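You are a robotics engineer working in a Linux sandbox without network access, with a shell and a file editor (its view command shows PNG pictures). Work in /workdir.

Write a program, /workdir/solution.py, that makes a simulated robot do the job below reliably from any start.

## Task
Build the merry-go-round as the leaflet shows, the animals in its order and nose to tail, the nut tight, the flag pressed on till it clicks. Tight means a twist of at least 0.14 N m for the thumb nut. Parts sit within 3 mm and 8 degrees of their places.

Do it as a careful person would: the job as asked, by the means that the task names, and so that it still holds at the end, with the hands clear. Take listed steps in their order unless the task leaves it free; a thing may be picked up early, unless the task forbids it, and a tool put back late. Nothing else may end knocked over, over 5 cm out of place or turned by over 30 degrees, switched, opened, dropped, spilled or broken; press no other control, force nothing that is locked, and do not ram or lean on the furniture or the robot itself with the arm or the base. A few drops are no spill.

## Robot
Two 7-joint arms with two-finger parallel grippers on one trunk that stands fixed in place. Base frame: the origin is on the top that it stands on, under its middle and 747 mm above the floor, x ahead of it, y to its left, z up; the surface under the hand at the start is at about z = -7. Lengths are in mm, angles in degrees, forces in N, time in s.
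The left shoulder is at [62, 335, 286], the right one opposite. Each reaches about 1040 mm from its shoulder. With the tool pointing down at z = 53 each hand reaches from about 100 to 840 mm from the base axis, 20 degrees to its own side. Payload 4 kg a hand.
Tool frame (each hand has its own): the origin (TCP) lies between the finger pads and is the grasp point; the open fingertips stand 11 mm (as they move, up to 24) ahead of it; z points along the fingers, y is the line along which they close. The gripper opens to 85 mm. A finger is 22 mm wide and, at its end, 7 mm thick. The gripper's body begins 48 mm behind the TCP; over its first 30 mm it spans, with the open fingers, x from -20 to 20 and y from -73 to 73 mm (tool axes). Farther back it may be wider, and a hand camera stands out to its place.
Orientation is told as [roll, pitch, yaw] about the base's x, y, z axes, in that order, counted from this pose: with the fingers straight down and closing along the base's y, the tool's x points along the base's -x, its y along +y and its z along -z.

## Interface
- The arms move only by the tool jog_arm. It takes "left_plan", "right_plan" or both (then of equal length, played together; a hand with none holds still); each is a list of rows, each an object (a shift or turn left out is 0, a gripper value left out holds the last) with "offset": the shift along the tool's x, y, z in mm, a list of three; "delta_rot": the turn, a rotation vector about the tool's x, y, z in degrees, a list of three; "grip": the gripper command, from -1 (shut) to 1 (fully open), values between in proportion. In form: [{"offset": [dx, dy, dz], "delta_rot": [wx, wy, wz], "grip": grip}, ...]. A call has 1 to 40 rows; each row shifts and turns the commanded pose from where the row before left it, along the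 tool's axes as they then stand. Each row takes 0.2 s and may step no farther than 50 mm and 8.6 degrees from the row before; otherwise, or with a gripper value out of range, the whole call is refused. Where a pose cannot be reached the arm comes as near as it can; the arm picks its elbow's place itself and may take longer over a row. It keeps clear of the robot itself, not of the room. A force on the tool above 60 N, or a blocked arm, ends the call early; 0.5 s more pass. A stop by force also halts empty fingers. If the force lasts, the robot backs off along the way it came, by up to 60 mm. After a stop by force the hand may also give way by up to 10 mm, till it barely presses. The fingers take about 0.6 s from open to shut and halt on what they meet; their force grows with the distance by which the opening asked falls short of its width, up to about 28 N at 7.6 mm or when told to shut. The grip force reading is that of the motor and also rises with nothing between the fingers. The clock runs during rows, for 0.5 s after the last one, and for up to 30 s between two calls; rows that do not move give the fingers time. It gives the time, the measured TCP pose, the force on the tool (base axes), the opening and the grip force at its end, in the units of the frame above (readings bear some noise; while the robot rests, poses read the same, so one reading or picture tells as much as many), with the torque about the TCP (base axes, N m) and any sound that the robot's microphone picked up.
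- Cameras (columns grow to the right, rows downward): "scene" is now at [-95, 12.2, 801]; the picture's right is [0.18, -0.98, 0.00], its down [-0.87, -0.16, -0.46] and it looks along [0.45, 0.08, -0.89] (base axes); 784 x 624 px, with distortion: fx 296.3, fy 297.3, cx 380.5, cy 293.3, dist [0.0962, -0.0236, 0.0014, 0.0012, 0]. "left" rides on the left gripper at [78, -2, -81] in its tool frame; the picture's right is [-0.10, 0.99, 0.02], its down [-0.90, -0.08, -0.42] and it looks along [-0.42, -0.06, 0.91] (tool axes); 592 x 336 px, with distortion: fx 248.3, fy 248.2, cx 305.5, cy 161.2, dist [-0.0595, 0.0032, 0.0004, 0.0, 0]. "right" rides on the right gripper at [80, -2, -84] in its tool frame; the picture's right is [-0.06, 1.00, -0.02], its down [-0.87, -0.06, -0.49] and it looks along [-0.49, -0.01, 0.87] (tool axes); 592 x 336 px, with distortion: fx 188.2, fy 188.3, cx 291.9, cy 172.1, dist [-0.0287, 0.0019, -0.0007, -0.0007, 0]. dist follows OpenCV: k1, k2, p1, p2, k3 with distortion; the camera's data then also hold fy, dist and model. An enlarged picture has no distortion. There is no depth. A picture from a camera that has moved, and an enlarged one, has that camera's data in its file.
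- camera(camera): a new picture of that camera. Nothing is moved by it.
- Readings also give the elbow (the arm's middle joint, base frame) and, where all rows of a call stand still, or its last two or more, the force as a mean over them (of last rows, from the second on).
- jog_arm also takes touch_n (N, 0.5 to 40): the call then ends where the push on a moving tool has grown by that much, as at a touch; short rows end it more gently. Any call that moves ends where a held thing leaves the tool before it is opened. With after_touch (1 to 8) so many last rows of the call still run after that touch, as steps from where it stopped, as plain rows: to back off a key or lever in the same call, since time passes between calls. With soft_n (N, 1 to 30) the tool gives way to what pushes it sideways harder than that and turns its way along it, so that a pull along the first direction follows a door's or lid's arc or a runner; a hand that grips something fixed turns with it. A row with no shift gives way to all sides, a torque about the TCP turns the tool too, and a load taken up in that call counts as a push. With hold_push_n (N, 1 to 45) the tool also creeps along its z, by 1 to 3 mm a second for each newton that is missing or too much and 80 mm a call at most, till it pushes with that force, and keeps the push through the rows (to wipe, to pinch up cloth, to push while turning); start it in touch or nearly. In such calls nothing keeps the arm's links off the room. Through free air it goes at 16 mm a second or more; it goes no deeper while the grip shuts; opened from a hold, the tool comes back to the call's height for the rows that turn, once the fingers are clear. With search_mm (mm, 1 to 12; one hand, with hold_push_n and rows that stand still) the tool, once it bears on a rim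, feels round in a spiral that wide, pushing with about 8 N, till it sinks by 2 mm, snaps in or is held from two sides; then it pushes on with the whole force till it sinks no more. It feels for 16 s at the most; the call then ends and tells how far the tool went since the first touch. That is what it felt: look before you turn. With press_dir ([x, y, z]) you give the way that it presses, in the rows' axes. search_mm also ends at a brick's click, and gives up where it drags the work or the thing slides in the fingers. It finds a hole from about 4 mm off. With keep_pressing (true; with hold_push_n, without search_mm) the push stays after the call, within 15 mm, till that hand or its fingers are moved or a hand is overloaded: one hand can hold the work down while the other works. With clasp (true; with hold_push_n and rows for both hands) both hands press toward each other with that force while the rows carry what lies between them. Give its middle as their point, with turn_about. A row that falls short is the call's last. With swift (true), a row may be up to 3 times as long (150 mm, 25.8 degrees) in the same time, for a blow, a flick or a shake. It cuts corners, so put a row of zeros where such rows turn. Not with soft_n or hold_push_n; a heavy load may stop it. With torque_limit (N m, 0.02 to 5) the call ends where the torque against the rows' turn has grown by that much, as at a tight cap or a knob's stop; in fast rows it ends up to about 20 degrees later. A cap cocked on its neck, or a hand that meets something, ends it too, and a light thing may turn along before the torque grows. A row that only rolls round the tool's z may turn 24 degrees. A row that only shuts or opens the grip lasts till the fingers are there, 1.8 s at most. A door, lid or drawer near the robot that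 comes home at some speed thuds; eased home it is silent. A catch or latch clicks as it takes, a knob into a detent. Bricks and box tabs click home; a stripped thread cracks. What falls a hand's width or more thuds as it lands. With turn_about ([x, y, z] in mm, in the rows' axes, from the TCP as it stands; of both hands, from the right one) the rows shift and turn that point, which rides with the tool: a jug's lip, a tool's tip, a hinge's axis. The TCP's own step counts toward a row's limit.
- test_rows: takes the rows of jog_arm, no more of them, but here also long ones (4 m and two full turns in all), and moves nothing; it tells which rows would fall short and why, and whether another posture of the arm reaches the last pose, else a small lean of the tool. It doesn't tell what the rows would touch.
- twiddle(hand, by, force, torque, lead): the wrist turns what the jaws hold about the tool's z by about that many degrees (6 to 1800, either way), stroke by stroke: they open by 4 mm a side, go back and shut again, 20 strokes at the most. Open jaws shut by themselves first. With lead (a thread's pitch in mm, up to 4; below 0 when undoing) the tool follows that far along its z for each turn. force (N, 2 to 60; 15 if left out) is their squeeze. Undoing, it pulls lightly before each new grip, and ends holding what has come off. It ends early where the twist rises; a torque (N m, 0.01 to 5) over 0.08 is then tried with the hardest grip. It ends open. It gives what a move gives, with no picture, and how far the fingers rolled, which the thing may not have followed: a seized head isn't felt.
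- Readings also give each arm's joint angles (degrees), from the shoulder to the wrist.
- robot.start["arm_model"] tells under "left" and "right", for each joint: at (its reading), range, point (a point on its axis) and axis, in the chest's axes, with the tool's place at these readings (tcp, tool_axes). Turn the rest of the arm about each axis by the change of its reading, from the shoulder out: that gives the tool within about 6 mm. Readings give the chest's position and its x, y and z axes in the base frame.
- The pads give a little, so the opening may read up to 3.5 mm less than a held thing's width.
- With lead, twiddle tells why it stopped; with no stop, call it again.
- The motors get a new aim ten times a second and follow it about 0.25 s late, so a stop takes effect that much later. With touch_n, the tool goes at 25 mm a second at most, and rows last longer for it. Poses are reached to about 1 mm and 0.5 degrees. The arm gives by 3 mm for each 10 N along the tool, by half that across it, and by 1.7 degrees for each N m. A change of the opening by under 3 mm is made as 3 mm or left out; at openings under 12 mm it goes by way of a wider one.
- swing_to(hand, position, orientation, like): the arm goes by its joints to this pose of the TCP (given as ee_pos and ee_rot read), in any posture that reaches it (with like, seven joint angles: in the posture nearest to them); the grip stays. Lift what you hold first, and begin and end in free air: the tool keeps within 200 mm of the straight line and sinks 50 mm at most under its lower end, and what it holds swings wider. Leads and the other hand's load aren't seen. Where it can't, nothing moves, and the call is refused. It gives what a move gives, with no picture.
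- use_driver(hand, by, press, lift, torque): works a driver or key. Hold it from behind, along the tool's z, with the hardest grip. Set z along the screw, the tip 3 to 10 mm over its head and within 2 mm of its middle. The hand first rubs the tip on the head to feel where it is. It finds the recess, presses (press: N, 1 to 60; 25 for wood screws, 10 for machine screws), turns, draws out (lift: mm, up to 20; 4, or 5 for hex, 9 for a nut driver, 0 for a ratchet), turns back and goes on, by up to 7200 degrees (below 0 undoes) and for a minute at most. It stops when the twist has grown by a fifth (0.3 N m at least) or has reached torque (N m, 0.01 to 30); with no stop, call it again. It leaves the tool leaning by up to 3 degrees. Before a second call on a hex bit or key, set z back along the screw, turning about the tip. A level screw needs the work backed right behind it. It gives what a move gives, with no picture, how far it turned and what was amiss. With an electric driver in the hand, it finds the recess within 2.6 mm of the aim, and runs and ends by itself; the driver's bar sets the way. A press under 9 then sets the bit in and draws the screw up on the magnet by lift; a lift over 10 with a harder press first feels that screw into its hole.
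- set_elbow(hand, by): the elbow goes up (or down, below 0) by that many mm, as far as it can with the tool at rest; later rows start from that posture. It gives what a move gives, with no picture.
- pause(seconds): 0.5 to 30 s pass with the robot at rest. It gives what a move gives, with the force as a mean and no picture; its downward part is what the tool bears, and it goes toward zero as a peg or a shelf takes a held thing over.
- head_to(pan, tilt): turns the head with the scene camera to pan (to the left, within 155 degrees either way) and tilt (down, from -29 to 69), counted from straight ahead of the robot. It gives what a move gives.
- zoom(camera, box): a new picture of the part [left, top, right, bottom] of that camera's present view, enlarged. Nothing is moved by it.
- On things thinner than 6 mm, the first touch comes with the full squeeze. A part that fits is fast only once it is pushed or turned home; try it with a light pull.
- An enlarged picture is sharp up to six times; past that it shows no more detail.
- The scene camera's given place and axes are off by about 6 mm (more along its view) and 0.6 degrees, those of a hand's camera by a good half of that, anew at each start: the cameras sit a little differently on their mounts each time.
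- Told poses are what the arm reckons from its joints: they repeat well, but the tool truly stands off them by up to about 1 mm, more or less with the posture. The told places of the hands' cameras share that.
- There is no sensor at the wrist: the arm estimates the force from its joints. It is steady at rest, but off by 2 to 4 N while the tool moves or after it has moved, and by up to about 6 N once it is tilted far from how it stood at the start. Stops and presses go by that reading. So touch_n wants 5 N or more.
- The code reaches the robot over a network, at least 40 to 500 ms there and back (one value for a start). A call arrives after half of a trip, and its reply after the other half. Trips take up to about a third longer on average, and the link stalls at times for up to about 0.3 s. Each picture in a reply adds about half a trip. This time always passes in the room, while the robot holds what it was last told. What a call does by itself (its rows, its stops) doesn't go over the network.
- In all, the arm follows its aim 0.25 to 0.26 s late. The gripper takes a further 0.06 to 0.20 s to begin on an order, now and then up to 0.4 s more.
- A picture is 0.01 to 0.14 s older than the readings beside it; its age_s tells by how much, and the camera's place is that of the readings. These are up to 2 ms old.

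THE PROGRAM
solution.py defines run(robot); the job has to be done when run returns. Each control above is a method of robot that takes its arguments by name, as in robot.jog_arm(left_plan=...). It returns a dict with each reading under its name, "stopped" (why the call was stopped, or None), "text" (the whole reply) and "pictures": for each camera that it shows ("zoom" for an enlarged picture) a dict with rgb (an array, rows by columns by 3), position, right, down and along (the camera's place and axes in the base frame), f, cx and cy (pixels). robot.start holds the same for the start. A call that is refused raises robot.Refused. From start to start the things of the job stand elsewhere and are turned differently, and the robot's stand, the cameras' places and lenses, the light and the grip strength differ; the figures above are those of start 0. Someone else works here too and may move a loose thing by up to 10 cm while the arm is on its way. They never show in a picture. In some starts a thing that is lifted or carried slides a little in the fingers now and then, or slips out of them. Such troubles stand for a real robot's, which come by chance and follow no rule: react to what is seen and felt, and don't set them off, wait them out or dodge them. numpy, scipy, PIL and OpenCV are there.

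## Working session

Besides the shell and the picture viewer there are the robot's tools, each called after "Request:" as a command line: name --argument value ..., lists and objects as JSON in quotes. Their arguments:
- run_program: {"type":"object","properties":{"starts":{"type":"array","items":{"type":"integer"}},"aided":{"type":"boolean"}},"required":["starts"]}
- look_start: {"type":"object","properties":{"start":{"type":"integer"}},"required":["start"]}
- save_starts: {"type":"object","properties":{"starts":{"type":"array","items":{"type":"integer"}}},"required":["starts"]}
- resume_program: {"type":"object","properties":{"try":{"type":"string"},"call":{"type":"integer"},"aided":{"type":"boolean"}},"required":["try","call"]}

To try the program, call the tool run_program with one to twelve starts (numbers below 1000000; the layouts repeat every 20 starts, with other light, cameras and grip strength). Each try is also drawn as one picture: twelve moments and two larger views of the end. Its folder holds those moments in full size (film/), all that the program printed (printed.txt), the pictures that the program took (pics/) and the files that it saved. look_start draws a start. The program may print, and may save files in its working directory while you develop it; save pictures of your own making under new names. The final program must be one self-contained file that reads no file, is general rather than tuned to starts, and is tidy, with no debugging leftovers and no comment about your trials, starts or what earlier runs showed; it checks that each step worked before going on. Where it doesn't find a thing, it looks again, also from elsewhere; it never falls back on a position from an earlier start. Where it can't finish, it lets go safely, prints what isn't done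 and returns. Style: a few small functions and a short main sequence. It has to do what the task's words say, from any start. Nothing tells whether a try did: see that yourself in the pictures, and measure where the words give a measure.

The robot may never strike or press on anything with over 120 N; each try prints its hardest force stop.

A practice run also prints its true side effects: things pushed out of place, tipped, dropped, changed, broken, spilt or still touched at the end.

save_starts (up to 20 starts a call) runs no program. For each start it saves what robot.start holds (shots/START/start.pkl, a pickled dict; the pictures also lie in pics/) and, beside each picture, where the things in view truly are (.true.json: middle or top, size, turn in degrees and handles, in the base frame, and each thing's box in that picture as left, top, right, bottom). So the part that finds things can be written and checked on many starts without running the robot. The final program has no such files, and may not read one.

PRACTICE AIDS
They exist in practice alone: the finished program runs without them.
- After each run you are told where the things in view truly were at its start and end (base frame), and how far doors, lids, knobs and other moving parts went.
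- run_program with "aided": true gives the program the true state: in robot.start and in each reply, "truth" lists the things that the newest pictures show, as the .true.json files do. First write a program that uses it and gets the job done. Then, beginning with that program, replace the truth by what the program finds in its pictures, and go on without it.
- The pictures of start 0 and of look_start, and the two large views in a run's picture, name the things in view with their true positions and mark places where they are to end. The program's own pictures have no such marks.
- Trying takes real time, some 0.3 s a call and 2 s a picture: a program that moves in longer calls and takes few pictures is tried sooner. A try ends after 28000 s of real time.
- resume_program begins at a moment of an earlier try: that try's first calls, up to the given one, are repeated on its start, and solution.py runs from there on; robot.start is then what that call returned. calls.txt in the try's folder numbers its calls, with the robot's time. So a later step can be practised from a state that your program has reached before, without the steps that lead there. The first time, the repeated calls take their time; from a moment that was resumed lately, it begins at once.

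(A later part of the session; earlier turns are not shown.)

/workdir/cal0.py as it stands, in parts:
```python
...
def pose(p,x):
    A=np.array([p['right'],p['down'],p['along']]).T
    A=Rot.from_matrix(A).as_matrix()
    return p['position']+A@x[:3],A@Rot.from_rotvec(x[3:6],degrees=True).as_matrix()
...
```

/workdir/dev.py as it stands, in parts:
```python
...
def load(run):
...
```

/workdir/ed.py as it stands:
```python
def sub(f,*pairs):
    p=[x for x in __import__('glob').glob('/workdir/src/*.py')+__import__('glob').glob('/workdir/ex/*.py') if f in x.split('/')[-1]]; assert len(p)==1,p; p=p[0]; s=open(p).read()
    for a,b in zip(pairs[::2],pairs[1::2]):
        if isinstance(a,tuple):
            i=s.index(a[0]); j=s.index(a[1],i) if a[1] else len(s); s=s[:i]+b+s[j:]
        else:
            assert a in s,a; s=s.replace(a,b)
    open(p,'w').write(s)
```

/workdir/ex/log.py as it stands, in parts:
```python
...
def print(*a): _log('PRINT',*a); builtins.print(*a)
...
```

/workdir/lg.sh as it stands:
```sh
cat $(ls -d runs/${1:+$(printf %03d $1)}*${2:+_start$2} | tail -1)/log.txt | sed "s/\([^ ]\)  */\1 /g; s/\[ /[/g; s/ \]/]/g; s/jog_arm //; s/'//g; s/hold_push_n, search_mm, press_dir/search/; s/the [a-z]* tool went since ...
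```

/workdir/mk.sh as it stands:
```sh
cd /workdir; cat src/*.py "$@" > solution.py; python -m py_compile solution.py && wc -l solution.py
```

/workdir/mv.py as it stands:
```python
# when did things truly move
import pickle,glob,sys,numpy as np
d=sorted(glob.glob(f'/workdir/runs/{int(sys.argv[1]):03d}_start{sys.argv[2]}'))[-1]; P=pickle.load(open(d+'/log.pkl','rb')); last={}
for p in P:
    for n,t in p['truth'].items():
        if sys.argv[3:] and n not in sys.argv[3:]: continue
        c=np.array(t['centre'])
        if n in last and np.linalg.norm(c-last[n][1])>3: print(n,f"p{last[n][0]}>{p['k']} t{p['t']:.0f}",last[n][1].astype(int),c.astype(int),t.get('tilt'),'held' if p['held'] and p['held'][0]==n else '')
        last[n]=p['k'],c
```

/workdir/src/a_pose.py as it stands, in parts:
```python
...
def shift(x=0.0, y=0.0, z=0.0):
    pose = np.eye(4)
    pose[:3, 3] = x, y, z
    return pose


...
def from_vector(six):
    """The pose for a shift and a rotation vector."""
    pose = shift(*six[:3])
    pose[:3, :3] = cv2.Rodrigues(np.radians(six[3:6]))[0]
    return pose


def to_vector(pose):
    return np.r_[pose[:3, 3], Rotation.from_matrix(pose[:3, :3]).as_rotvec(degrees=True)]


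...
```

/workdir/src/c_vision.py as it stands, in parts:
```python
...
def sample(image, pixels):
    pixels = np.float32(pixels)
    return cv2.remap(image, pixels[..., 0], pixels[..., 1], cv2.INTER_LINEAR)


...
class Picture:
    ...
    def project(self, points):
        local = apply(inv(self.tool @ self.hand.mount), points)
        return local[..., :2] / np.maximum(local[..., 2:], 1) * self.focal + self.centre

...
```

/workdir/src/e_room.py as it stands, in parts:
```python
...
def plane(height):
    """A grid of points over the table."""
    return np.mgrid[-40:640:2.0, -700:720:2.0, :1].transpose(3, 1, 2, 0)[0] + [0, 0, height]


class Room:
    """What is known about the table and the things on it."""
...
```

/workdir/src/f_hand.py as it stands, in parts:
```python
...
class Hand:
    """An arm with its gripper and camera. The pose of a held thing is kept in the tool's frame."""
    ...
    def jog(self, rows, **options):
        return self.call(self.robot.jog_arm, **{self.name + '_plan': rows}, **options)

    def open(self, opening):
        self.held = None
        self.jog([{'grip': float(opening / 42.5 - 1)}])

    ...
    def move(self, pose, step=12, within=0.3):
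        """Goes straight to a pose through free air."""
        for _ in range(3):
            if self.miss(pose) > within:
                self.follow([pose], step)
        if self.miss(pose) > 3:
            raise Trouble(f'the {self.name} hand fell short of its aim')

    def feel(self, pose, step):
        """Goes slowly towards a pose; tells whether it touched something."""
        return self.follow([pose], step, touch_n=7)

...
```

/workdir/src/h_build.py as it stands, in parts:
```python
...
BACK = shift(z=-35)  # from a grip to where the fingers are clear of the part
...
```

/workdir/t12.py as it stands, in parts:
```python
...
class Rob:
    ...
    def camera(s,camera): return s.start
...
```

```bash
cd /workdir && cat > e3.py <<'EOF'
from ed import sub
sub('f_hand','from_vector(to_vector(camera)), None','from_vector(to_vector(camera)), 1',
'''        if self.grey is None:
            self.grey = np.median(data['rgb'][:200, 150:450], axis=(0, 1))
''','',
'''    def portrait(self''','''    def balance(self):
        """Takes the bare table in front of the robot as light grey."""
        picture = self.picture()
        pixels = picture.project(plane(0)[50:110, 200:500])
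        self.grey = np.median(sample(picture.rgb, pixels)[sample(picture.clear, pixels) > 0.9], axis=0) / 1.35

    def portrait(self''')
sub('m_main','''        hand.picture()
''','''        hand.balance()
''')
EOF
python e3.py; X='set_elbow\|swing_to' bash lg.sh 32 7 | grep -n "is_seated\|PRINT\|lower" | cut -c1-150 | head -40; X='set_elbow\|swing_to' bash lg.sh 32 7 | grep -A32 "is_seated column True" | cut -c1-170
```

```text
51:235 is_seated collar False [96.2 -33.6 -19 0.1 0.4 -0.2]
61:290 lower True (139, 37)
67:298 is_seated collar True [0 0.6 -0 0.9 -0.1 3.1]
71:311 is_seated deck False [29.7 216.6 -21.4 0.2 -0.2 2]
81:378 lower True (33, -35)
87:396 is_seated deck True [-0.6 0.5 -0.2 -0.1 -0.4 17.9]
91:407 is_seated horse False [-226.7 26.7 -24 -0.3 -0.2 66.4]
99:470 lower True (-72, -29)
105:486 is_seated horse True [-0.4 -0.1 1 -0 -0 -0.1]
109:496 is_seated elephant False [-48.6 213.5 -24.6 -0.1 0.6 -23.7]
117:565 lower False (18, -21)
122:592 lower False (19, -20)
127:620 lower True (19, -20)
133:638 is_seated elephant True [-0.7 -0.2 0.6 -0.3 -0 0.6]
137:653 is_seated parrot False [349.4 17 -24.9 0.1 0.4 -113.4]
145:733 lower True (108, -22)
151:748 is_seated parrot True [-0.1 0.3 1 0.2 0.3 0.4]
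155:762 is_seated fish False [-4.9 -239.8 -24.6 0.3 -0.4 156.7]
171:889 lower False (152, 26)
176:919 lower True (151, 29)
182:928 is_seated fish True [-0.3 0.3 0.7 -0.1 -0.3 0.5]
186:941 is_seated column False [29.5 -193.5 -42.5 0.3 -0.3 3.3]
198:1022 lower True (-40, -37)
204:1036 is_seated column True [0.3 0.5 -0.2 0.2 0.2 4.8]
213:1087 is_seated TROUBLE the horse cannot be made out
214:1087 PRINT Trying again: the horse cannot be made out.
224:1152 is_seated TROUBLE the horse cannot be made out
225:1152 PRINT Trying again: the horse cannot be made out.
235:1210 is_seated TROUBLE the horse cannot be made out
236:1210 PRINT Trying again: the horse cannot be made out.
252:1326 is_seated TROUBLE not found: horse
253:1326 PRINT Trying again: not found: horse.
266:1509 is_seated TROUBLE the horse cannot be made out
267:1509 PRINT Trying again: the horse cannot be made out.
285:    if is_seated(hand, name, SHORT_OF_SEAT.get(name, 0)):
290:  File "solution.py", line 1279, in is_seated
1036 is_seated column True [0.3 0.5 -0.2 0.2 0.2 4.8]
1044 spot r horse p160 0.00 NO
1051 spot l horse p165 0.70 [205.5 -151.6 19.9] y64 t55.9 err[-19.5 -38.6 -38.1] y-115 t82
1058 spot r horse p171 0.46 NO
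1064 spot l horse p173 0.83 [205.5 -153.9 21.3] y-110 t55.4 err[-19.5 -40.9 -36.7] y-115 t82
1069 spot r horse p179 0.00 NO
1075 spot l horse p184 0.31 [203.3 -156.8 19.9] y65 t1.3 err[-21.7 -43.8 -38.1] y-115 t82
1087 look TROUBLE the horse cannot be made out
1087 locate TROUBLE the horse cannot be made out
1087 is_seated TROUBLE the horse cannot be made out
1087 PRINT Trying again: the horse cannot be made out.
1092 spot r horse p190 0.22 NO
1098 spot l horse p192 0.82 [202.2 -159.3 21.2] y-119 t62.3 err[-22.8 -46.3 -36.8] y-115 t82
1103 spot r horse p198 0.00 [245.6 -128.7 53.1] y-30 t58.4 err[20.6 -15.7 -4.9] y-115 t82
1117 spot r horse p204 0.29 NO
1125 spot l horse p209 0.71 [205.5 -152 19.7] y64 t55.8 err[-19.5 -39 -38.3] y-115 t82
1134 spot r horse p215 0.44 NO
1142 spot l horse p220 0.68 [205.7 -153 21.6] y-109 t57.1 err[-19.3 -40 -36.4] y-115 t82
1152 look TROUBLE the horse cannot be made out
1152 locate TROUBLE the horse cannot be made out
1152 is_seated TROUBLE the horse cannot be made out
1152 PRINT Trying again: the horse cannot be made out.
1155 spot r horse p226 0.00 NO
1161 spot l horse p228 0.83 [205.5 -154 21.3] y-111 t55.4 err[-19.5 -41 -36.7] y-115 t82
1166 spot r horse p234 0.00 NO
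1172 spot l horse p239 0.48 [204.9 -153.4 21.7] y-116 t62.5 err[-20.1 -40.4 -36.3] y-115 t82
1181 spot r horse p245 0.32 NO
1188 spot l horse p250 0.72 [203.2 -156.9 19.8] y65 t1.2 err[-21.8 -43.9 -38.2] y-115 t82
1200 spot r horse p256 0.34 [247.8 -128.8 52.1] y-28 t55.0 err[22.8 -15.8 -5.9] y-115 t82
1210 look TROUBLE the horse cannot be made out
1210 locate TROUBLE the horse cannot be made out
1210 is_seated TROUBLE the horse cannot be made out
1210 PRINT Trying again: the horse cannot be made out.
```

```bash
cd /workdir && bash lg.sh 32 7 | awk '$1>=496 && $1<=1037' | grep -v "glance\|locate" | cut -c1-190; python mv.py 32 7 horse elephant deck base | cut -c1-200 | head -40
```

```text
496 is_seated elephant False [-48.6 213.5 -24.6 -0.1 0.6 -23.7]
532 #249 [touch_n] [383.8 -228.7 51.9] F [0.8 -0.4 1.1] w 23.6 
534 pick elephant (-5, -22) w9.7 [10 -0.7 27.9]
549 check_hold p97 own0.93 both0.84>0.84/2 fix0.83[0.6 0.2 -0.6] d[0.7 -0.3 -0.4 1.6 -1.5 -0.4] [252.7 -38.9 83.5] y-163 t2.1 err[-0.3 1.1 -0.5] y-162 t1
565 #272 [touch_n] [272.2 -34.7 82.1] F [1.3 -1.6 0.1] w 9.7 : TOUCH
565 lower False (18, -21)
576 check_hold p102 own0.90 both0.82>0.82/2 fix0.85[0.1 0.3 -0.4] d[0.4 0.2 0.3 0.1 -0.9 0] [253 -39.4 84.2] y-162 t0.9 err[-0 0.6 -0.8] y-161 t2
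592 #293 [touch_n] [271 -34.3 84.3] F [-0.1 -0.6 2.3] w 9.7 : TOUCH
592 lower False (19, -20)
603 check_hold p107 own0.89 both0.81>0.81/2 fix0.83[0.6 0.1 -0.5] d[-0.1 0.1 -0.8 0.1 -0.1 -0] [254.1 -42.4 83.4] y-162 t0.1 err[0.1 -0.4 -0.6] y-161 t2
620 #314 [touch_n] [271.5 -36.2 76.6] F [-0.2 -1.1 1.8] w 9.7 : TOUCH
620 lower True (19, -20)
622 place deck
638 is_seated elephant True [-0.7 -0.2 0.6 -0.3 -0 0.6]
653 is_seated parrot False [349.4 17 -24.9 0.1 0.4 -113.4]
696 #335 [touch_n] [363.6 -430.2 52.1] F [0.6 -0.8 1.1] w 23.9 
697 pick parrot (-6, -22) w9.7 [7.8 0.3 24.7]
716 check_hold p118 own0.86 both0.76>0.77/2 fix0.80[-0 0 0] d[0.2 -0.2 -0.1 0.5 -0.2 0] [223.6 -99.8 86] y-73 t0.7 err[-0.4 0.2 -0] y-72 t1
733 #358 [touch_n] [219.6 -84 74.8] F [-1.3 0.2 1.6] w 9.7 : TOUCH
733 lower True (108, -22)
736 place deck
748 is_seated parrot True [-0.1 0.3 1 0.2 0.3 0.4]
762 is_seated fish False [-4.9 -239.8 -24.6 0.3 -0.4 156.7]
805 #377 [touch_n] [243.6 -137.9 65.6] F [1.5 0.1 1.9] w 0.0 
808 #378 [touch_n] [244 -137.9 60.2] F [1.3 0.4 3.8] w 0.0 : TOUCH
817 #379 [hold_push_n, press_dir] [325.5 -67.4 60] F [0.9 1.1 4.4] w 0.0 
819 stroke deck right (140, 22) (-85, 22) 11
854 #394 [touch_n] [370.4 -363.7 51] F [0.2 -0.3 1.4] w 23.9 
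855 pick fish (173, 23) w9.7 [-7.8 0.1 25.2]
871 check_hold p132 own0.84 both0.35>0.89/2 fix0.76[0.6 -0.2 -0] d[-1.7 0.5 -3.6 -0.2 3.6 -0.4] [293.7 -44.3 82.5] y151 t3.5 err[-0.3 -0.3 -0.5] y152 t4
889 #416 [touch_n] [309.4 -52.2 85.3] F [1.1 -0.3 3] w 9.7 : TOUCH
889 lower False (152, 26)
901 check_hold p137 own0.88 both0.90>0.90/2 fix0.76[0.2 -0.3 0.3] d[-0.5 -0.1 0.6 -0.7 2.9 0.3] [292 -43.9 86.2] y152 t2.8 err[-0 0.1 0.2] y152 t3
919 #437 [touch_n] [311.1 -52.3 76.2] F [0.1 -1.3 3.1] w 9.7 : TOUCH
919 lower True (151, 29)
922 place deck
928 is_seated fish True [-0.3 0.3 0.7 -0.1 -0.3 0.5]
941 is_seated column False [29.5 -193.5 -42.5 0.3 -0.3 3.3]
961 #456 [touch_n] [305.9 -283.4 61.1] F [1.2 -0.6 2.2] w 35.5 
962 pick column (-36, -36) w19.6 [-10.5 0.2 27.8]
975 check_hold p148 own0.94 both0.93>0.93/2 fix0.84[1.1 -0.4 0] d[0.2 0.6 0.6 -0.5 -1.1 0] [270.4 -85.7 194.3] y-12 t1.0 err[1.4 1.3 0.3] y116 t0
992 #477 [touch_n] [276.4 -91.8 184.2] F [1.3 -0.3 3.2] w 19.6 : TOUCH
995 #478 [search] [277.1 -90.9 177.3] F [1.2 1.1 2.1] w 19.6 went: [0.3, 1.0, -6.8] : SANK
997 #479 [touch_n] [277.3 -90.8 177] F [1.1 1.1 1.9] w 19.6 : TOUCH
1020 #480 [search] [274.3 -90.7 103] F [10.8 -3.2 6.9] w 19.6 went: [-3.2, 0.4, -0.4]
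1022 #481 [touch_n] [275.5 -90.9 102.2] F [1 0.9 2.5] w 19.6 : TOUCH
1022 lower True (-40, -37)
1024 place deck
1036 is_seated column True [0.3 0.5 -0.2 0.2 0.2 4.8]
deck p73>74 t343 [301 130  20] [272 104 195] 2 held
deck p74>75 t347 [272 104 195] [271 -84 185] 2 held
deck p78>79 t391 [271 -84 185] [270 -86  40] 0 
horse p84>85 t448 [ 359 -295   33] [ 350 -106   97] 0 held
horse p85>86 t452 [ 350 -106   97] [316 -70  87] 0 held
horse p89>90 t478 [316 -70  87] [315 -71  57] 0 
elephant p95>96 t543 [ 364 -228   30] [288  -5  94] 1 held
elephant p96>97 t548 [288  -5  94] [253 -40  84] 1 held
elephant p100>101 t570 [253 -40  84] [288  -5  94] 2 held
elephant p101>102 t575 [288  -5  94] [253 -40  84] 2 held
elephant p105>106 t596 [253 -40  85] [288  -6  94] 3 held
elephant p106>107 t602 [288  -6  94] [254 -42  84] 2 held
elephant p110>111 t628 [254 -42  84] [254 -41  55] 0 
horse p127>128 t828 [316 -72  57] [227 -64  57] 0 
elephant p127>128 t828 [254 -41  55] [ 249 -130   55] 0 
horse p151>152 t1030 [227 -64  57] [ 225 -113   58] 82 
elephant p151>152 t1030 [ 249 -130   55] [ 253 -132   57] 12 
```

```bash
cd /workdir && sed -n '474,488p' runs/032_start7/calls.txt | cut -c1-260; cat ex/dbg.py | head -20
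```

```text
474 986.6 s jog_arm
475 987.7 s jog_arm
476 988.7 s jog_arm
477 991.6 s jog_arm
478 995.4 s jog_arm
479 996.7 s jog_arm
480 1020.5 s jog_arm
481 1021.9 s jog_arm
482 1023.0 s jog_arm
483 1024.4 s jog_arm
484 1026.7 s jog_arm
485 1029.7 s jog_arm
486 1029.9 s zoom
487 1035.7 s jog_arm
488 1036.0 s zoom

def run(robot):
    np.set_printoptions(precision=1,suppress=True,linewidth=200)
    room = Room()
    L, R = Hand(robot, room, 'left'), Hand(robot, room, 'right')
    L.partner, R.partner = R, L
    for hand in L,R: hand.move(shift(z=370 - hand.pose[2, 3]) @ hand.pose, 40, 2)
    for hand in L,R: hand.swing(hand.parking)
    f=open('log.txt','w')
    for P in tool_at((290,-135,200),-18,-30),tool_at((230,-130,200),90,-22),tool_at((300,-130,200),170,25):
        tip=lambda p:apply(p,[0,0,45])
        e=lambda:str((tip(R.pose)-tip(P))[:2])
        R.travel(P)
        def rel(v,n=1,**k):
            R.jog([{'offset':(P[:3,:3].T@np.array(v)/n).tolist()}]*n,**k); return e()
        print('still',e(),*[rel([0,0,0],2) for _ in range(4)],file=f)
        for rep in range(2):
            print('down',*[rel([0,0,-4],2) for _ in range(6)],file=f)
            print('up',rel([0,0,24],3),'feel',*[rel([0,0,-4],3,touch_n=7) for _ in range(6)],'up',rel([0,0,24],3),file=f)
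        print('y',*[rel([0,v,0]) for v in [.3]*5+[-.3]*5],file=f)
```

```bash
cd /workdir && python sh.py 2 32:7 149 150 152 153
```

```text
(no output)
```

View /workdir/v/a.png

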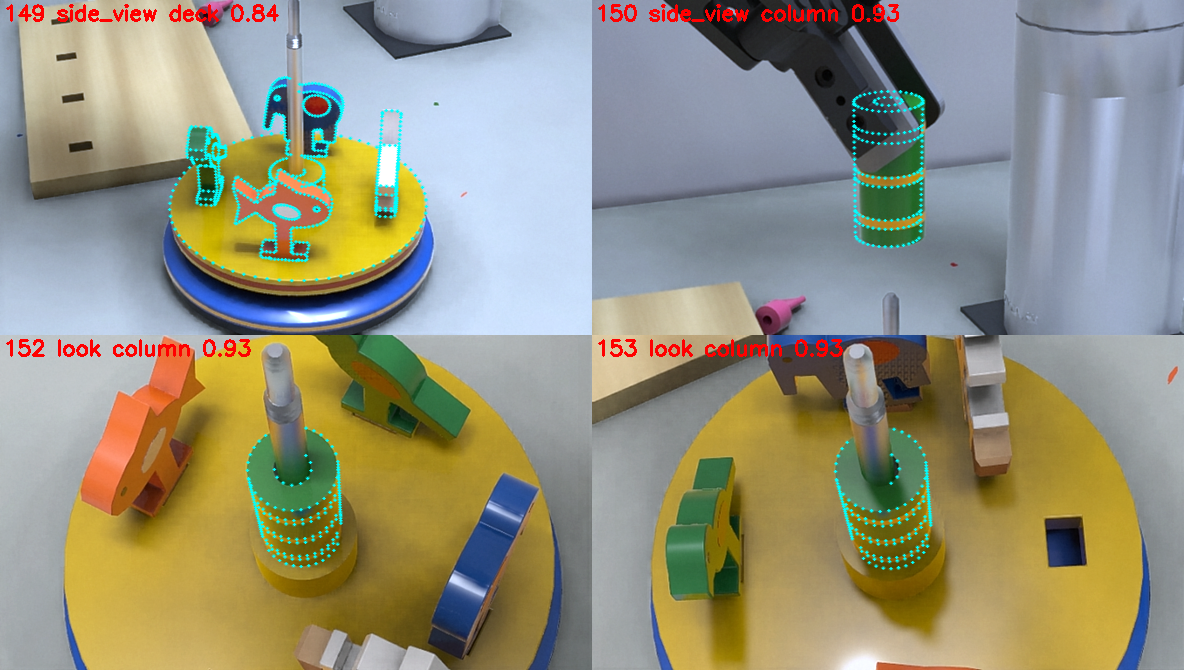

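```bash
cd /workdir && cat > ex/dbg.py <<'EOF'

def run(robot):
    np.set_printoptions(precision=1,suppress=True,linewidth=200)
    room = Room()
    L, R = Hand(robot, room, 'left'), Hand(robot, room, 'right')
    def show(tag):
        T=robot.camera(camera='left')['truth']
        print(tag,R.pose[:3,3],[(t['name'].split()[-1][:4],t['centre'],t['yaw'],t['tilt']) for t in T if t['name'].split()[-1] in('horse','deck')])
    show('start')
    R.feel(shift(z=-8)@R.pose,2.5); show('feel')
    R.open(35.5); show('open')
    R.move(R.pose@BACK,within=2); show('back')
EOF
bash mk.sh ex/dbg.py
```

```text
1407 solution.py
```

Request:
resume_program --try "032_start7" --call 480 --aided true

```text
start 7: the program ran to its end; ended at 1027 s after 9 calls; force stops 0; side effects: the hand isn't clear of mgr base; picture: runs/033_start7/film.png
truly, at the start (base frame, mm): merry-go-round base middle [270.0, -86.0, 75.0], turned -106.0 degrees; round deck middle [301.0, 130.0, 20.0], turned 2.0 degrees; cone roof middle [283.0, 360.0, 22.0], turned -35.0 degrees; wooden horse middle [359.0, -295.0, 33.0], turned 174.0 degrees; wooden elephant middle [364.0, -228.0, 30.0], turned 174.0 degrees; wooden parrot middle [347.0, -429.0, 31.0], turned 174.0 degrees; wooden fish middle [353.0, -362.0, 31.0], turned 174.0 degrees; brass collar middle [368.0, -120.0, 3.0], turned -15.0 degrees; wooden column middle [299.0, -280.0, 33.0], turned 125.0 degrees; thumb nut middle [401.0, -525.0, 4.0], turned -57.0 degrees; wooden flag middle [220.0, -416.0, 4.0], turned -45.0 degrees; leaflet middle [563.0, -80.0, 131.0], turned -95.0 degrees; printed napkin middle [549.0, -488.0, 31.0], its own corners [[588.0, -468.0, 5.0], [557.0, -562.0, 12.0], [474.0, -431.0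, 42.0], [552.0, -403.0, -2.0]], 18% lying open; plywood rack middle [318.0, -325.0, 5.0], turned -96.0 degrees; plywood board middle [348.0, 229.0, 2.0], turned -100.0 degrees
truly, at the end (base frame, mm): merry-go-round base middle [270.0, -86.0, 75.0], turned -107.0 degrees; round deck middle [269.0, -87.0, 40.0], turned 152.0 degrees; cone roof middle [283.0, 360.0, 22.0], turned -35.0 degrees; wooden horse middle [225.0, -113.0, 58.0], turned -115.0 degrees; wooden elephant middle [253.0, -132.0, 57.0], turned -28.0 degrees; wooden parrot middle [311.0, -110.0, 56.0], turned 62.0 degrees; wooden fish middle [292.0, -45.0, 56.0], turned 152.0 degrees; wooden column middle [269.0, -86.0, 75.0], turned 117.0 degrees; thumb nut middle [401.0, -525.0, 4.0], turned -57.0 degrees; wooden flag middle [220.0, -416.0, 4.0], turned -45.0 degrees; plywood rack middle [318.0, -324.0, 5.0], turned -96.0 degrees; leaflet middle [563.0, -80.0, 131.0], turned -95.0 degrees; plywood board middle [348.0, 229.0, 2.0], turned -100.0 degrees; yellow t-shirt middle [613.0, 318.0, 34.0], its own corners (two of the hem, then the upper outer ends) [[693.0, 315.0, 4.0], [620.0, 314.0, 4.0], [574.0, 420.0, 3.0], [661.0, 236.0, 3.0]], the middle of its top edge [532.0, 349.0, 7.0], 20% lying open; plastic tub middle [617.0, 327.0, 45.0], turned -95.0 degrees
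start [274.1 -90.6 103.1] [('deck', [269.0, -86.0, 41.0], 152.0, 1), ('hors', [224.0, -113.0, 58.0], -110.0, 82)]
feel [275.5 -90.8 102.1] [('deck', [269.0, -87.0, 40.0], 152.0, 0), ('hors', [225.0, -113.0, 58.0], -115.0, 82)]
open [275.4 -90.9 102.1] [('deck', [269.0, -87.0, 40.0], 152.0, 0), ('hors', [225.0, -113.0, 58.0], -115.0, 82)]
back [ 291.4 -104.8  130.3] [('deck', [269.0, -87.0, 40.0], 152.0, 0), ('hors', [225.0, -113.0, 58.0], -115.0, 82)]
```

```bash
cd /workdir && python - <<'EOF'
from ed import sub
sub('dbg.py',("    R.feel(shift(z=-8)",''),'''    for k in range(3): R.jog([{}]*3,hold_push_n=8,press_dir=R.down); show('push')
    R.jog([{}]*25,hold_push_n=8,press_dir=R.down); show('push')
    for k in range(3): R.jog([{}]*3,hold_push_n=8,search_mm=4,press_dir=R.down); show('search')
''')
EOF
bash mk.sh ex/dbg.py
```

```text
1407 solution.py
```

Request:
resume_program --try "032_start7" --call 479 --aided true

```text
start 7: the program ran to its end; ended at 1047 s after 17 calls; force stops 0; side effects: mgr column is still touched; picture: runs/034_start7/film.png
truly, at the start (base frame, mm): merry-go-round base middle [270.0, -86.0, 75.0], turned -106.0 degrees; round deck middle [301.0, 130.0, 20.0], turned 2.0 degrees; cone roof middle [283.0, 360.0, 22.0], turned -35.0 degrees; wooden horse middle [359.0, -295.0, 33.0], turned 174.0 degrees; wooden elephant middle [364.0, -228.0, 30.0], turned 174.0 degrees; wooden parrot middle [347.0, -429.0, 31.0], turned 174.0 degrees; wooden fish middle [353.0, -362.0, 31.0], turned 174.0 degrees; brass collar middle [368.0, -120.0, 3.0], turned -15.0 degrees; wooden column middle [299.0, -280.0, 33.0], turned 125.0 degrees; thumb nut middle [401.0, -525.0, 4.0], turned -57.0 degrees; wooden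 flag middle [220.0, -416.0, 4.0], turned -45.0 degrees; leaflet middle [563.0, -80.0, 131.0], turned -95.0 degrees; printed napkin middle [549.0, -488.0, 31.0], its own corners [[588.0, -468.0, 5.0], [557.0, -562.0, 12.0], [474.0, -431.0, 42.0], [552.0, -403.0, -2.0]], 18% lying open; plywood rack middle [318.0, -325.0, 5.0], turned -96.0 degrees; plywood board middle [348.0, 229.0, 2.0], turned -100.0 degrees
truly, at the end (base frame, mm): merry-go-round base middle [271.0, -86.0, 75.0], turned -106.0 degrees; round deck middle [271.0, -85.0, 40.0], turned 152.0 degrees; cone roof middle [283.0, 360.0, 22.0], turned -35.0 degrees; wooden horse middle [229.0, -63.0, 57.0], turned -119.0 degrees; wooden elephant middle [250.0, -129.0, 55.0], turned -29.0 degrees; wooden parrot middle [312.0, -109.0, 56.0], turned 62.0 degrees; wooden fish middle [295.0, -44.0, 56.0], turned 152.0 degrees; wooden column middle [271.0, -85.0, 75.0], turned 114.0 degrees; thumb nut middle [401.0, -525.0, 4.0], turned -57.0 degrees; wooden flag middle [220.0, -416.0, 4.0], turned -45.0 degrees; plywood rack middle [318.0, -324.0, 5.0], turned -96.0 degrees; leaflet middle [563.0, -80.0, 131.0], turned -95.0 degrees; plywood board middle [348.0, 229.0, 2.0], turned -100.0 degrees; yellow t-shirt middle [613.0, 318.0, 34.0], its own corners (two of the hem, then the upper outer ends) [[693.0, 315.0, 4.0], [620.0, 314.0, 4.0], [574.0, 420.0, 3.0], [661.0, 236.0, 3.0]], the middle of its top edge [532.0, 349.0, 7.0], 20% lying open; plastic tub middle [617.0, 327.0, 45.0], turned -95.0 degrees
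start [277.5 -90.7 177.3] [('deck', [270.0, -87.0, 40.0], 152.0, 0), ('hors', [227.0, -64.0, 57.0], -118.0, 0)]
push [277.2 -90.8 173.9] [('deck', [270.0, -87.0, 40.0], 152.0, 0), ('hors', [227.0, -64.0, 57.0], -118.0, 0)]
push [277.4 -90.8 170.4] [('deck', [270.0, -87.0, 40.0], 152.0, 0), ('hors', [227.0, -64.0, 57.0], -118.0, 0)]
push [277.7 -90.6 167.3] [('deck', [270.0, -87.0, 40.0], 152.0, 0), ('hors', [227.0, -64.0, 57.0], -118.0, 0)]
push [277.3 -91.  142.2] [('deck', [270.0, -87.0, 40.0], 152.0, 0), ('hors', [227.0, -64.0, 57.0], -118.0, 0)]
search [277.1 -92.1 103.5] [('deck', [270.0, -87.0, 40.0], 152.0, 0), ('hors', [227.0, -65.0, 57.0], -118.0, 0)]
search [278.9 -92.5 102. ] [('deck', [271.0, -86.0, 40.0], 152.0, 0), ('hors', [228.0, -64.0, 57.0], -118.0, 0)]
search [278.4 -91.3 102.2] [('deck', [271.0, -85.0, 40.0], 152.0, 0), ('hors', [229.0, -63.0, 57.0], -119.0, 0)]
```

```bash
cd /workdir && python - <<'EOF'
import pickle
s=pickle.load(open('shots/0/start.pkl','rb'))
for h in('left','right'):
    m=s['arm_model'][h]; print(h,m.keys() if isinstance(m,dict) else '', [j['range'] for j in m['joints']])
EOF
bash lg.sh 32 6 | grep -v "glance\|locate" | sed -n '18,60p' | cut -c1-150; bash lg.sh 32 1 | grep -B5 -A1 "PRINT" | cut -c1-170 | head -50
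```

```text
346 check_hold p75 own0.80 both0.83>0.83/2 fix0.85[-0.1 0 0.1] d[-0.3 -0.7 -0.2 -0.1 0.2 0.3] [101.4 120.4 177.4] y18 t0.3 err[-0.6 0.4 -0.6] y108 t0
362 #182 [touch_n] [111.1 117.6 157.8] F [-0.7 -0.5 4.3] w 28.5 : TOUCH
367 #183 [search] [110.6 115.8 148.1] F [-1 0.1 2.9] w 28.5 went: [-0.6, -1.8, -9.7] : SANK
368 #184 [touch_n] [110.6 115.8 148] F [-0.6 -0.5 1.9] w 28.5 : TOUCH
377 #185 [search] [110.7 116.4 68.6] F [-0.6 -0.6 2.5] w 28.5 went: [0.2, 0.6, -79.4]
380 #186 [touch_n] [110.8 116.5 57.3] F [0.1 0 2] w 28.5 : TOUCH
380 lower True (-18, -44)
382 place base
403 is_seated deck True [0.4 -0.1 -0.1 0.1 -0.3 18.8]
414 is_seated horse False [-322.5 -77.9 -23.2 0 0 74.9]
433 #206 [touch_n] [153.5 94.8 59.6] F [0 -3 -1.1] w 0.0 
437 #207 [touch_n] [153.7 95.3 52.6] F [-1.8 -0.7 1.2] w 0.0 : TOUCH
440 #208 [hold_push_n, press_dir] [156.5 139.1 52.5] F [0 -3.8 6.1] w 0.0 
442 stroke deck right (180, 22) (-135, 22) 5
448 drag horse False (-159, 15)
448 drag horse False (-109, 30)
448 PRINT Trying again: the horse cannot be taken as it lies.
467 is_seated horse False [131.9 368.3 -24.1 -0.1 -0.1 -59.1]
490 #228 [touch_n] [128.7 171.1 59.3] F [-0.2 -2 0.7] w 0.0 
493 #229 [touch_n] [128.3 171.1 53.4] F [-0.7 -1.6 1.6] w 0.0 : TOUCH
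498 #230 [hold_push_n, press_dir] [158.4 109 52.9] F [-1.4 -1.5 8] w 0.0 
500 stroke deck right (0, -22) (-75, -22) 7
530 #245 [touch_n] [343.3 -144.1 44.6] F [0 -2 -0.1] w 24.0 
532 pick horse (3, -29) w9.6 [7.9 0.2 26.4]
545 check_hold p94 own0.60 both0.74>0.74/2 fix0.95[0.7 -0 -0.3] d[-0.1 -0.3 0.2 -0.7 0.5 0.1] [108.4 167.7 80.1] y170 t1.0 err[0.4 -0.3 0.1] y170 t1
561 #267 [touch_n] [127.6 164.3 67.9] F [-2 -0.4 0.9] w 9.6 : TOUCH
561 lower True (-9, -30)
564 place deck
576 is_seated horse True [-0.9 -0.4 0.9 -0.2 -0.2 -1.7]
590 is_seated elephant False [297.8 316.7 -24.7 0.2 -0.2 101.3]
616 #287 [touch_n] [136 73.7 59.4] F [-2.1 -2.1 0.2] w 0.0 
619 #288 [touch_n] [136.9 73.1 52.8] F [-2.3 -1.6 0.8] w 0.0 : TOUCH
625 #289 [hold_push_n, press_dir] [147.8 155.2 52.5] F [1 -2.8 4.5] w 0.0 
627 stroke deck right (140, 22) (-130, 22) 8
655 #303 [touch_n] [344.3 -209.7 44.1] F [0 -2.7 0.2] w 24.0 
657 pick elephant (3, -36) w9.6 [-0.6 -1.2 25.9]
674 check_hold p108 own0.95 both0.40>0.87/2 fix0.87[0.5 -0.3 0.1] d[0.2 0.6 0.3 -1 0.2 -0.7] [94.8 73.3 79.1] y-11 t1.1 err[0.8 -0.7 1.1] y-10 t0
691 #325 [touch_n] [108.7 70.3 67.8] F [-1.4 -2.3 1.6] w 9.6 : TOUCH
691 lower True (-9, -35)
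694 place deck
708 is_seated elephant True [-0.3 0.1 -0.3 0.1 -0.2 0.6]
721 is_seated parrot False [-91.1 -186.5 -24.7 0.1 0.2 -75.9]
749 #345 [touch_n] [149 154.6 59.7] F [0 -1.1 -0.2] w 0.0 
219 #103 [touch_n] [397.1 -60.4 21.9] F [0 -2.2 -0.3] w 38.9 
220 pick collar (-92, -39) w24.3 [-8.1 0.7 23.4]
224 #106 [] [387 29.2 158.6] F [-0.1 -2.5 -0.6] w 0.0 : the held thing left the tool
224 travel TROUBLE the collar slipped out of the fingers
224 place TROUBLE the collar slipped out of the fingers
224 PRINT Trying again: the collar slipped out of the fingers.
250 locate collar p65 0.95 [402.8 34.3 0.9] y-4 t0.3 err[-0.2 -0.7 -0.1] y-15 t180
--
1047 locate column p147 0.96 [280.3 -261.7 31.2] y-16 t0.6 err[0.3 0.3 1.2] y58 t0
1047 is_seated column False [32.7 -271.2 -40.7 0.3 -0.6 9.5]
1059 #454 [] [303.5 -274.1 89.7] F [-1 -0.2 -0.6] w 35.1 the right upper arm leant on something, up to 29 N stops so far: 1 : the arm was blocked (upper arm on something 
1059 travel TROUBLE the right hand was stopped on its way
1059 pick TROUBLE the right hand was stopped on its way
1059 PRINT Trying again: the right hand was stopped on its way.
1072 locate column p149 0.97 [280.3 -262.2 30.2] y11 t1.4 err[0.3 -0.2 0.2] y58 t0
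--
1611 locate nut p195 0.96 [248.7 8.8 130.6] y12 t0.5 err[-0.3 -0.2 0.6] y92 t0
1611 glance roof True p196 0.96 d[0.2 -0.7 0] y-8.1
1611 is_seated nut True [-0.3 -0.6 1 0.2 -0.5 -4.1]
1652 locate TROUBLE the views of the flag do not agree
1652 is_seated TROUBLE the views of the flag do not agree
1652 PRINT Trying again: the views of the flag do not agree.
1680 locate flag p205 0.64 [206.5 -223.7 10.2] y-61 t95.5 err[-1.5 -2.7 2.2] y57 t96
--
1701 #652 [touch_n] [208 -224.6 22.4] F [-0.1 -2.5 0.3] w 30.8 stops so far: 1
1703 pick flag (-22, -48) w16.7 [-7.8 -0.3 9.5]
1708 #655 [] [255.8 -151.9 101.1] F [-1.9 -3 -1.8] w 0.0 stops so far: 1 : the held thing left the tool
1708 travel TROUBLE the flag slipped out of the fingers
1708 place TROUBLE the flag slipped out of the fingers
1708 PRINT Trying again: the flag slipped out of the fingers.
1736 locate flag p211 0.85 [218.6 -164.2 3.5] y-30 t88.3 err[0.6 0.8 1.5] y-30 t88
--
1836 #714 [hold_push_n] [248.2 9.4 207] F [0.7 -2 11.8] w 0.0 stops so far: 1
1838 #715 [hold_push_n] [248.3 9.7 206.1] F [-0.1 -3.2 16.1] w 0.0 heard: snap stops so far: 1
1852 locate flag p223 0.84 [242.6 8.3 161] y-174 t0.2 err[-0.4 -0.7 -0] y-174 t0
1852 glance roof True p224 0.96 d[-0.6 -0.4 0] y-10.8
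1852 is_seated flag True [-0.9 -0.7 0.6 0.1 0.2 4.2]
1852 PRINT All done.
1863 END cpu 400 pics 225 calls 723Traceback (most recent call last):
  File "<stdin>", line 4, in <module>
KeyError: 'joints'
```

```bash
cd /workdir && python - <<'EOF'
import pickle
s=pickle.load(open('shots/0/start.pkl','rb'))
print(str(s['arm_model']['right'])[:900])
from ed import sub
sub('dbg.py',("    def show(tag)",''),'''    print(robot.start['text'][:1300].split('truth')[0])
    robot.head_to(pan=-70,tilt=35); robot.camera(camera='scene')
''')
EOF
bash mk.sh ex/dbg.py;  X=zzz bash lg.sh 32 1 | awk '$1>=1020 && $1<=1075' | cut -c1-150
```

```text
{'at': [28.89, 34.03, 65.1, 84.12, -30.88, 81.42, -143.0], 'range': [[-175.0, 175.0], [-126.0, 126.0], [-175.0, 175.0], [2.0, 145.0], [-175.0, 175.0], [-117.0, 117.0], [-175.0, 175.0]], 'point': [[60.0, -330.0, -128.3], [62.6, -334.7, 0.0], [168.8, -283.4, 174.4], [274.8, -221.9, 345.5], [442.3, -341.1, 311.1], [526.1, -404.0, 295.2], [526.1, -403.9, 127.8]], 'axis': [[0.0, 0.0, 1.0], [-0.4831, 0.8756, 0.0], [-0.4901, -0.2704, -0.8287], [0.4548, 0.7317, -0.5077], [-0.79, 0.5947, 0.1495], [0.6014, 0.799, -0.0003], [0.0004, 0.0, 1.0]], 'slides': [False, False, False, False, False, False, False], 'tcp': [526.1, -403.9, -14.3], 'tool_axes': [[-1.0, -0.0006, 0.0004], [-0.0006, 1.0, 0.0], [-0.0004, 0.0, -1.0]]}
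1402 solution.py
1022 place deck
1027 look fish (119, 15) p143 0.89 [296.1 8.8 54] y90 t0.4 err[0.1 -0.2 1] y89 t0
1032 look fish (-179, 0) p144 0.92 [295.2 9.6 53.5] y90 t0.3 err[-0.8 0.6 0.5] y89 t0
1032 locate fish p144 0.85 [295.4 9.6 53.1] y90 t1.1 err[-0.6 0.6 0.1] y89 t0
1032 glance deck True p145 0.79 d[-1.1 0.5 0] y90.3
1032 is_seated fish True [0.1 -0.5 0.1 -1.1 -0 0.2]
1041 look column (179, 15) p146 0.96 [278.1 -261.6 28.7] y8 t2.3 err[-1.9 0.4 -1.3] y58 t0
1047 #451 set_elbow [by] [308.7 -217.8 127.7] F [1.1 -1 -1.8] w 23.2 
1047 look column (-120, 15) p147 0.96 [279 -263.7 28.7] y-2 t2.2 err[-1 -1.7 -1.3] y58 t0
1047 locate column p147 0.96 [280.3 -261.7 31.2] y-16 t0.6 err[0.3 0.3 1.2] y58 t0
1047 is_seated column False [32.7 -271.2 -40.7 0.3 -0.6 9.5]
1059 #454 [] [303.5 -274.1 89.7] F [-1 -0.2 -0.6] w 35.1 the right upper arm leant on something, up to 29 N stops so far: 1 : the arm was blocked (upp
1059 travel TROUBLE the right hand was stopped on its way
1059 pick TROUBLE the right hand was stopped on its way
1059 PRINT Trying again: the right hand was stopped on its way.
1066 #458 set_elbow [by] [303.6 -276.5 140.5] F [1.1 -1.3 0.1] w 43.2 stops so far: 1
1066 look column (-40, -27) p148 0.97 [279.8 -262.2 30.2] y-16 t0.8 err[-0.2 -0.2 0.2] y58 t0
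1072 look column (-119, 15) p149 0.96 [279.8 -263.1 28.9] y2 t2.1 err[-0.2 -1.1 -1.1] y58 t0
1072 locate column p149 0.97 [280.3 -262.2 30.2] y11 t1.4 err[0.3 -0.2 0.2] y58 t0
1072 is_seated column False [32.9 -271.5 -41.7 0.8 -1.1 -6.1]
```

Request:
resume_program --try "032_start1" --call 454

```text
start 1: the program crashed; ended at 1061 s after 3 calls; force stops 0; side effects: none; picture: runs/035_start1/film.png
truly, at the start (base frame, mm): merry-go-round base middle [249.0, 9.0, 72.0], turned -79.0 degrees; round deck middle [253.0, 415.0, 17.0], turned 91.0 degrees; cone roof middle [294.0, 241.0, 19.0], turned -74.0 degrees; wooden horse middle [405.0, -361.0, 30.0], turned 12.0 degrees; wooden elephant middle [359.0, -167.0, 27.0], turned -168.0 degrees; wooden parrot middle [374.0, -232.0, 29.0], turned 17.0 degrees; wooden fish middle [390.0, -296.0, 29.0], turned 12.0 degrees; brass collar middle [399.0, -52.0, 1.0], turned -87.0 degrees; wooden column middle [281.0, -262.0, 30.0], turned 58.0 degrees; thumb nut middle [371.0, 1.0, 2.0], turned 116.0 degrees; wooden flag middle [208.0, -221.0, 8.0], turned 57.0 degrees; leaflet middle [549.0, 18.0, 129.0], turned -85.0 degrees; printed napkin middle [612.0, -362.0, 29.0], its own corners [[646.0, -334.0, 4.0], [636.0, -433.0, 10.0], [526.0, -323.0, 40.0], [597.0, -279.0, -4.0]], 18% lying open; plywood board middle [288.0, 307.0, 0.0], turned -81.0 degrees; plywood rack middle [345.0, -272.0, 3.0], turned -78.0 degrees
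truly, at the end (base frame, mm): merry-go-round base middle [249.0, 9.0, 72.0], turned -79.0 degrees; round deck middle [248.0, 9.0, 38.0], turned -180.0 degrees; cone roof middle [294.0, 241.0, 19.0], turned -74.0 degrees; wooden horse middle [248.0, 57.0, 55.0], turned -180.0 degrees; wooden elephant middle [201.0, 7.0, 52.0], turned -90.0 degrees; wooden parrot middle [248.0, -38.0, 54.0], turned 1.0 degrees; wooden fish middle [296.0, 9.0, 53.0], turned 89.0 degrees; wooden column middle [280.0, -262.0, 30.0], turned 58.0 degrees; thumb nut middle [371.0, 1.0, 2.0], turned 116.0 degrees; wooden flag middle [208.0, -221.0, 8.0], turned 57.0 degrees; plywood rack middle [345.0, -273.0, 3.0], turned -78.0 degrees; plywood board middle [288.0, 307.0, 0.0], turned -81.0 degrees; printed napkin middle [612.0, -362.0, 29.0], its own corners [[646.0, -334.0, 4.0], [636.0, -433.0, 10.0], [526.0, -323.0, 40.0], [597.0, -279.0, -4.0]], 18% lying open; yellow t-shirt middle [503.0, 439.0, 32.0], its own corners (two of the hem, then the upper outer ends) [[581.0, 453.0, 1.0], [510.0, 436.0, 1.0], [442.0, 531.0, 1.0], [567.0, 369.0, 1.0]], the middle of its top edge [417.0, 451.0, 5.0], 20% lying open; plastic tub middle [505.0, 449.0, 40.0], turned -83.0 degrees; leaflet middle [549.0, 18.0, 129.0], turned -85.0 degrees
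time_s: 1059.2
left_ee_pos: [358.0, 308.0, 303.6]
left_ee_rot: [-0.2, -29.7, -110.0]
left_contact_force: [-1.9, -1.1, -1.5]
left_moment: [0.12, 0.02, 0.17]
left_gripper_width: 85.3
left_finger_force: 0.1
left_joint angles: [11.3, 12.6, 37.7, 103.1, -27.2, 90.5, -37.2]
left_elbow: [155.0, 317.9, 696.0]
right_ee_pos: [303.4, -274.1, 89.8]
right_ee_rot: [-4.9, 33.6, -35.9]
right_contact_force: [-1.0, -0.2, -0.6]
right_moment: [-0.12, 0.11, 0.03]
right_gripper_width: 35.1
right_finger_force: 0.1
right_joint angles: [-37.5, 50.2, -52.6, 114.2, 19.2, 61.6, 119.3]
right_elbow: [309.0, -531.0, 559.0]
right joints allow a turn about the tool's z of: [360.0, -120.0]
the right upper arm leant on something, up to 29 N
chest position: [-0.0, 0.1, 285.9]
chest axes: [[1.0, 0.0, 0.0], [0.0, 1.0, 0.0], [0.0, 0.0, 1.0]]
stops so far: 1
stopped in row 23 (right hand): the arm was blocked (upper arm on something outside); the commanded pose is now the measured one
Traceback (most recent call last):
  File "solution.py", line 1402, in run
    robot.head_to(pan=-70,tilt=35); robot.camera(camera='scene')
    ~~~~~~~~~~~~~^^^^^^^^^^^^^^^^^
Refused: no such method
```

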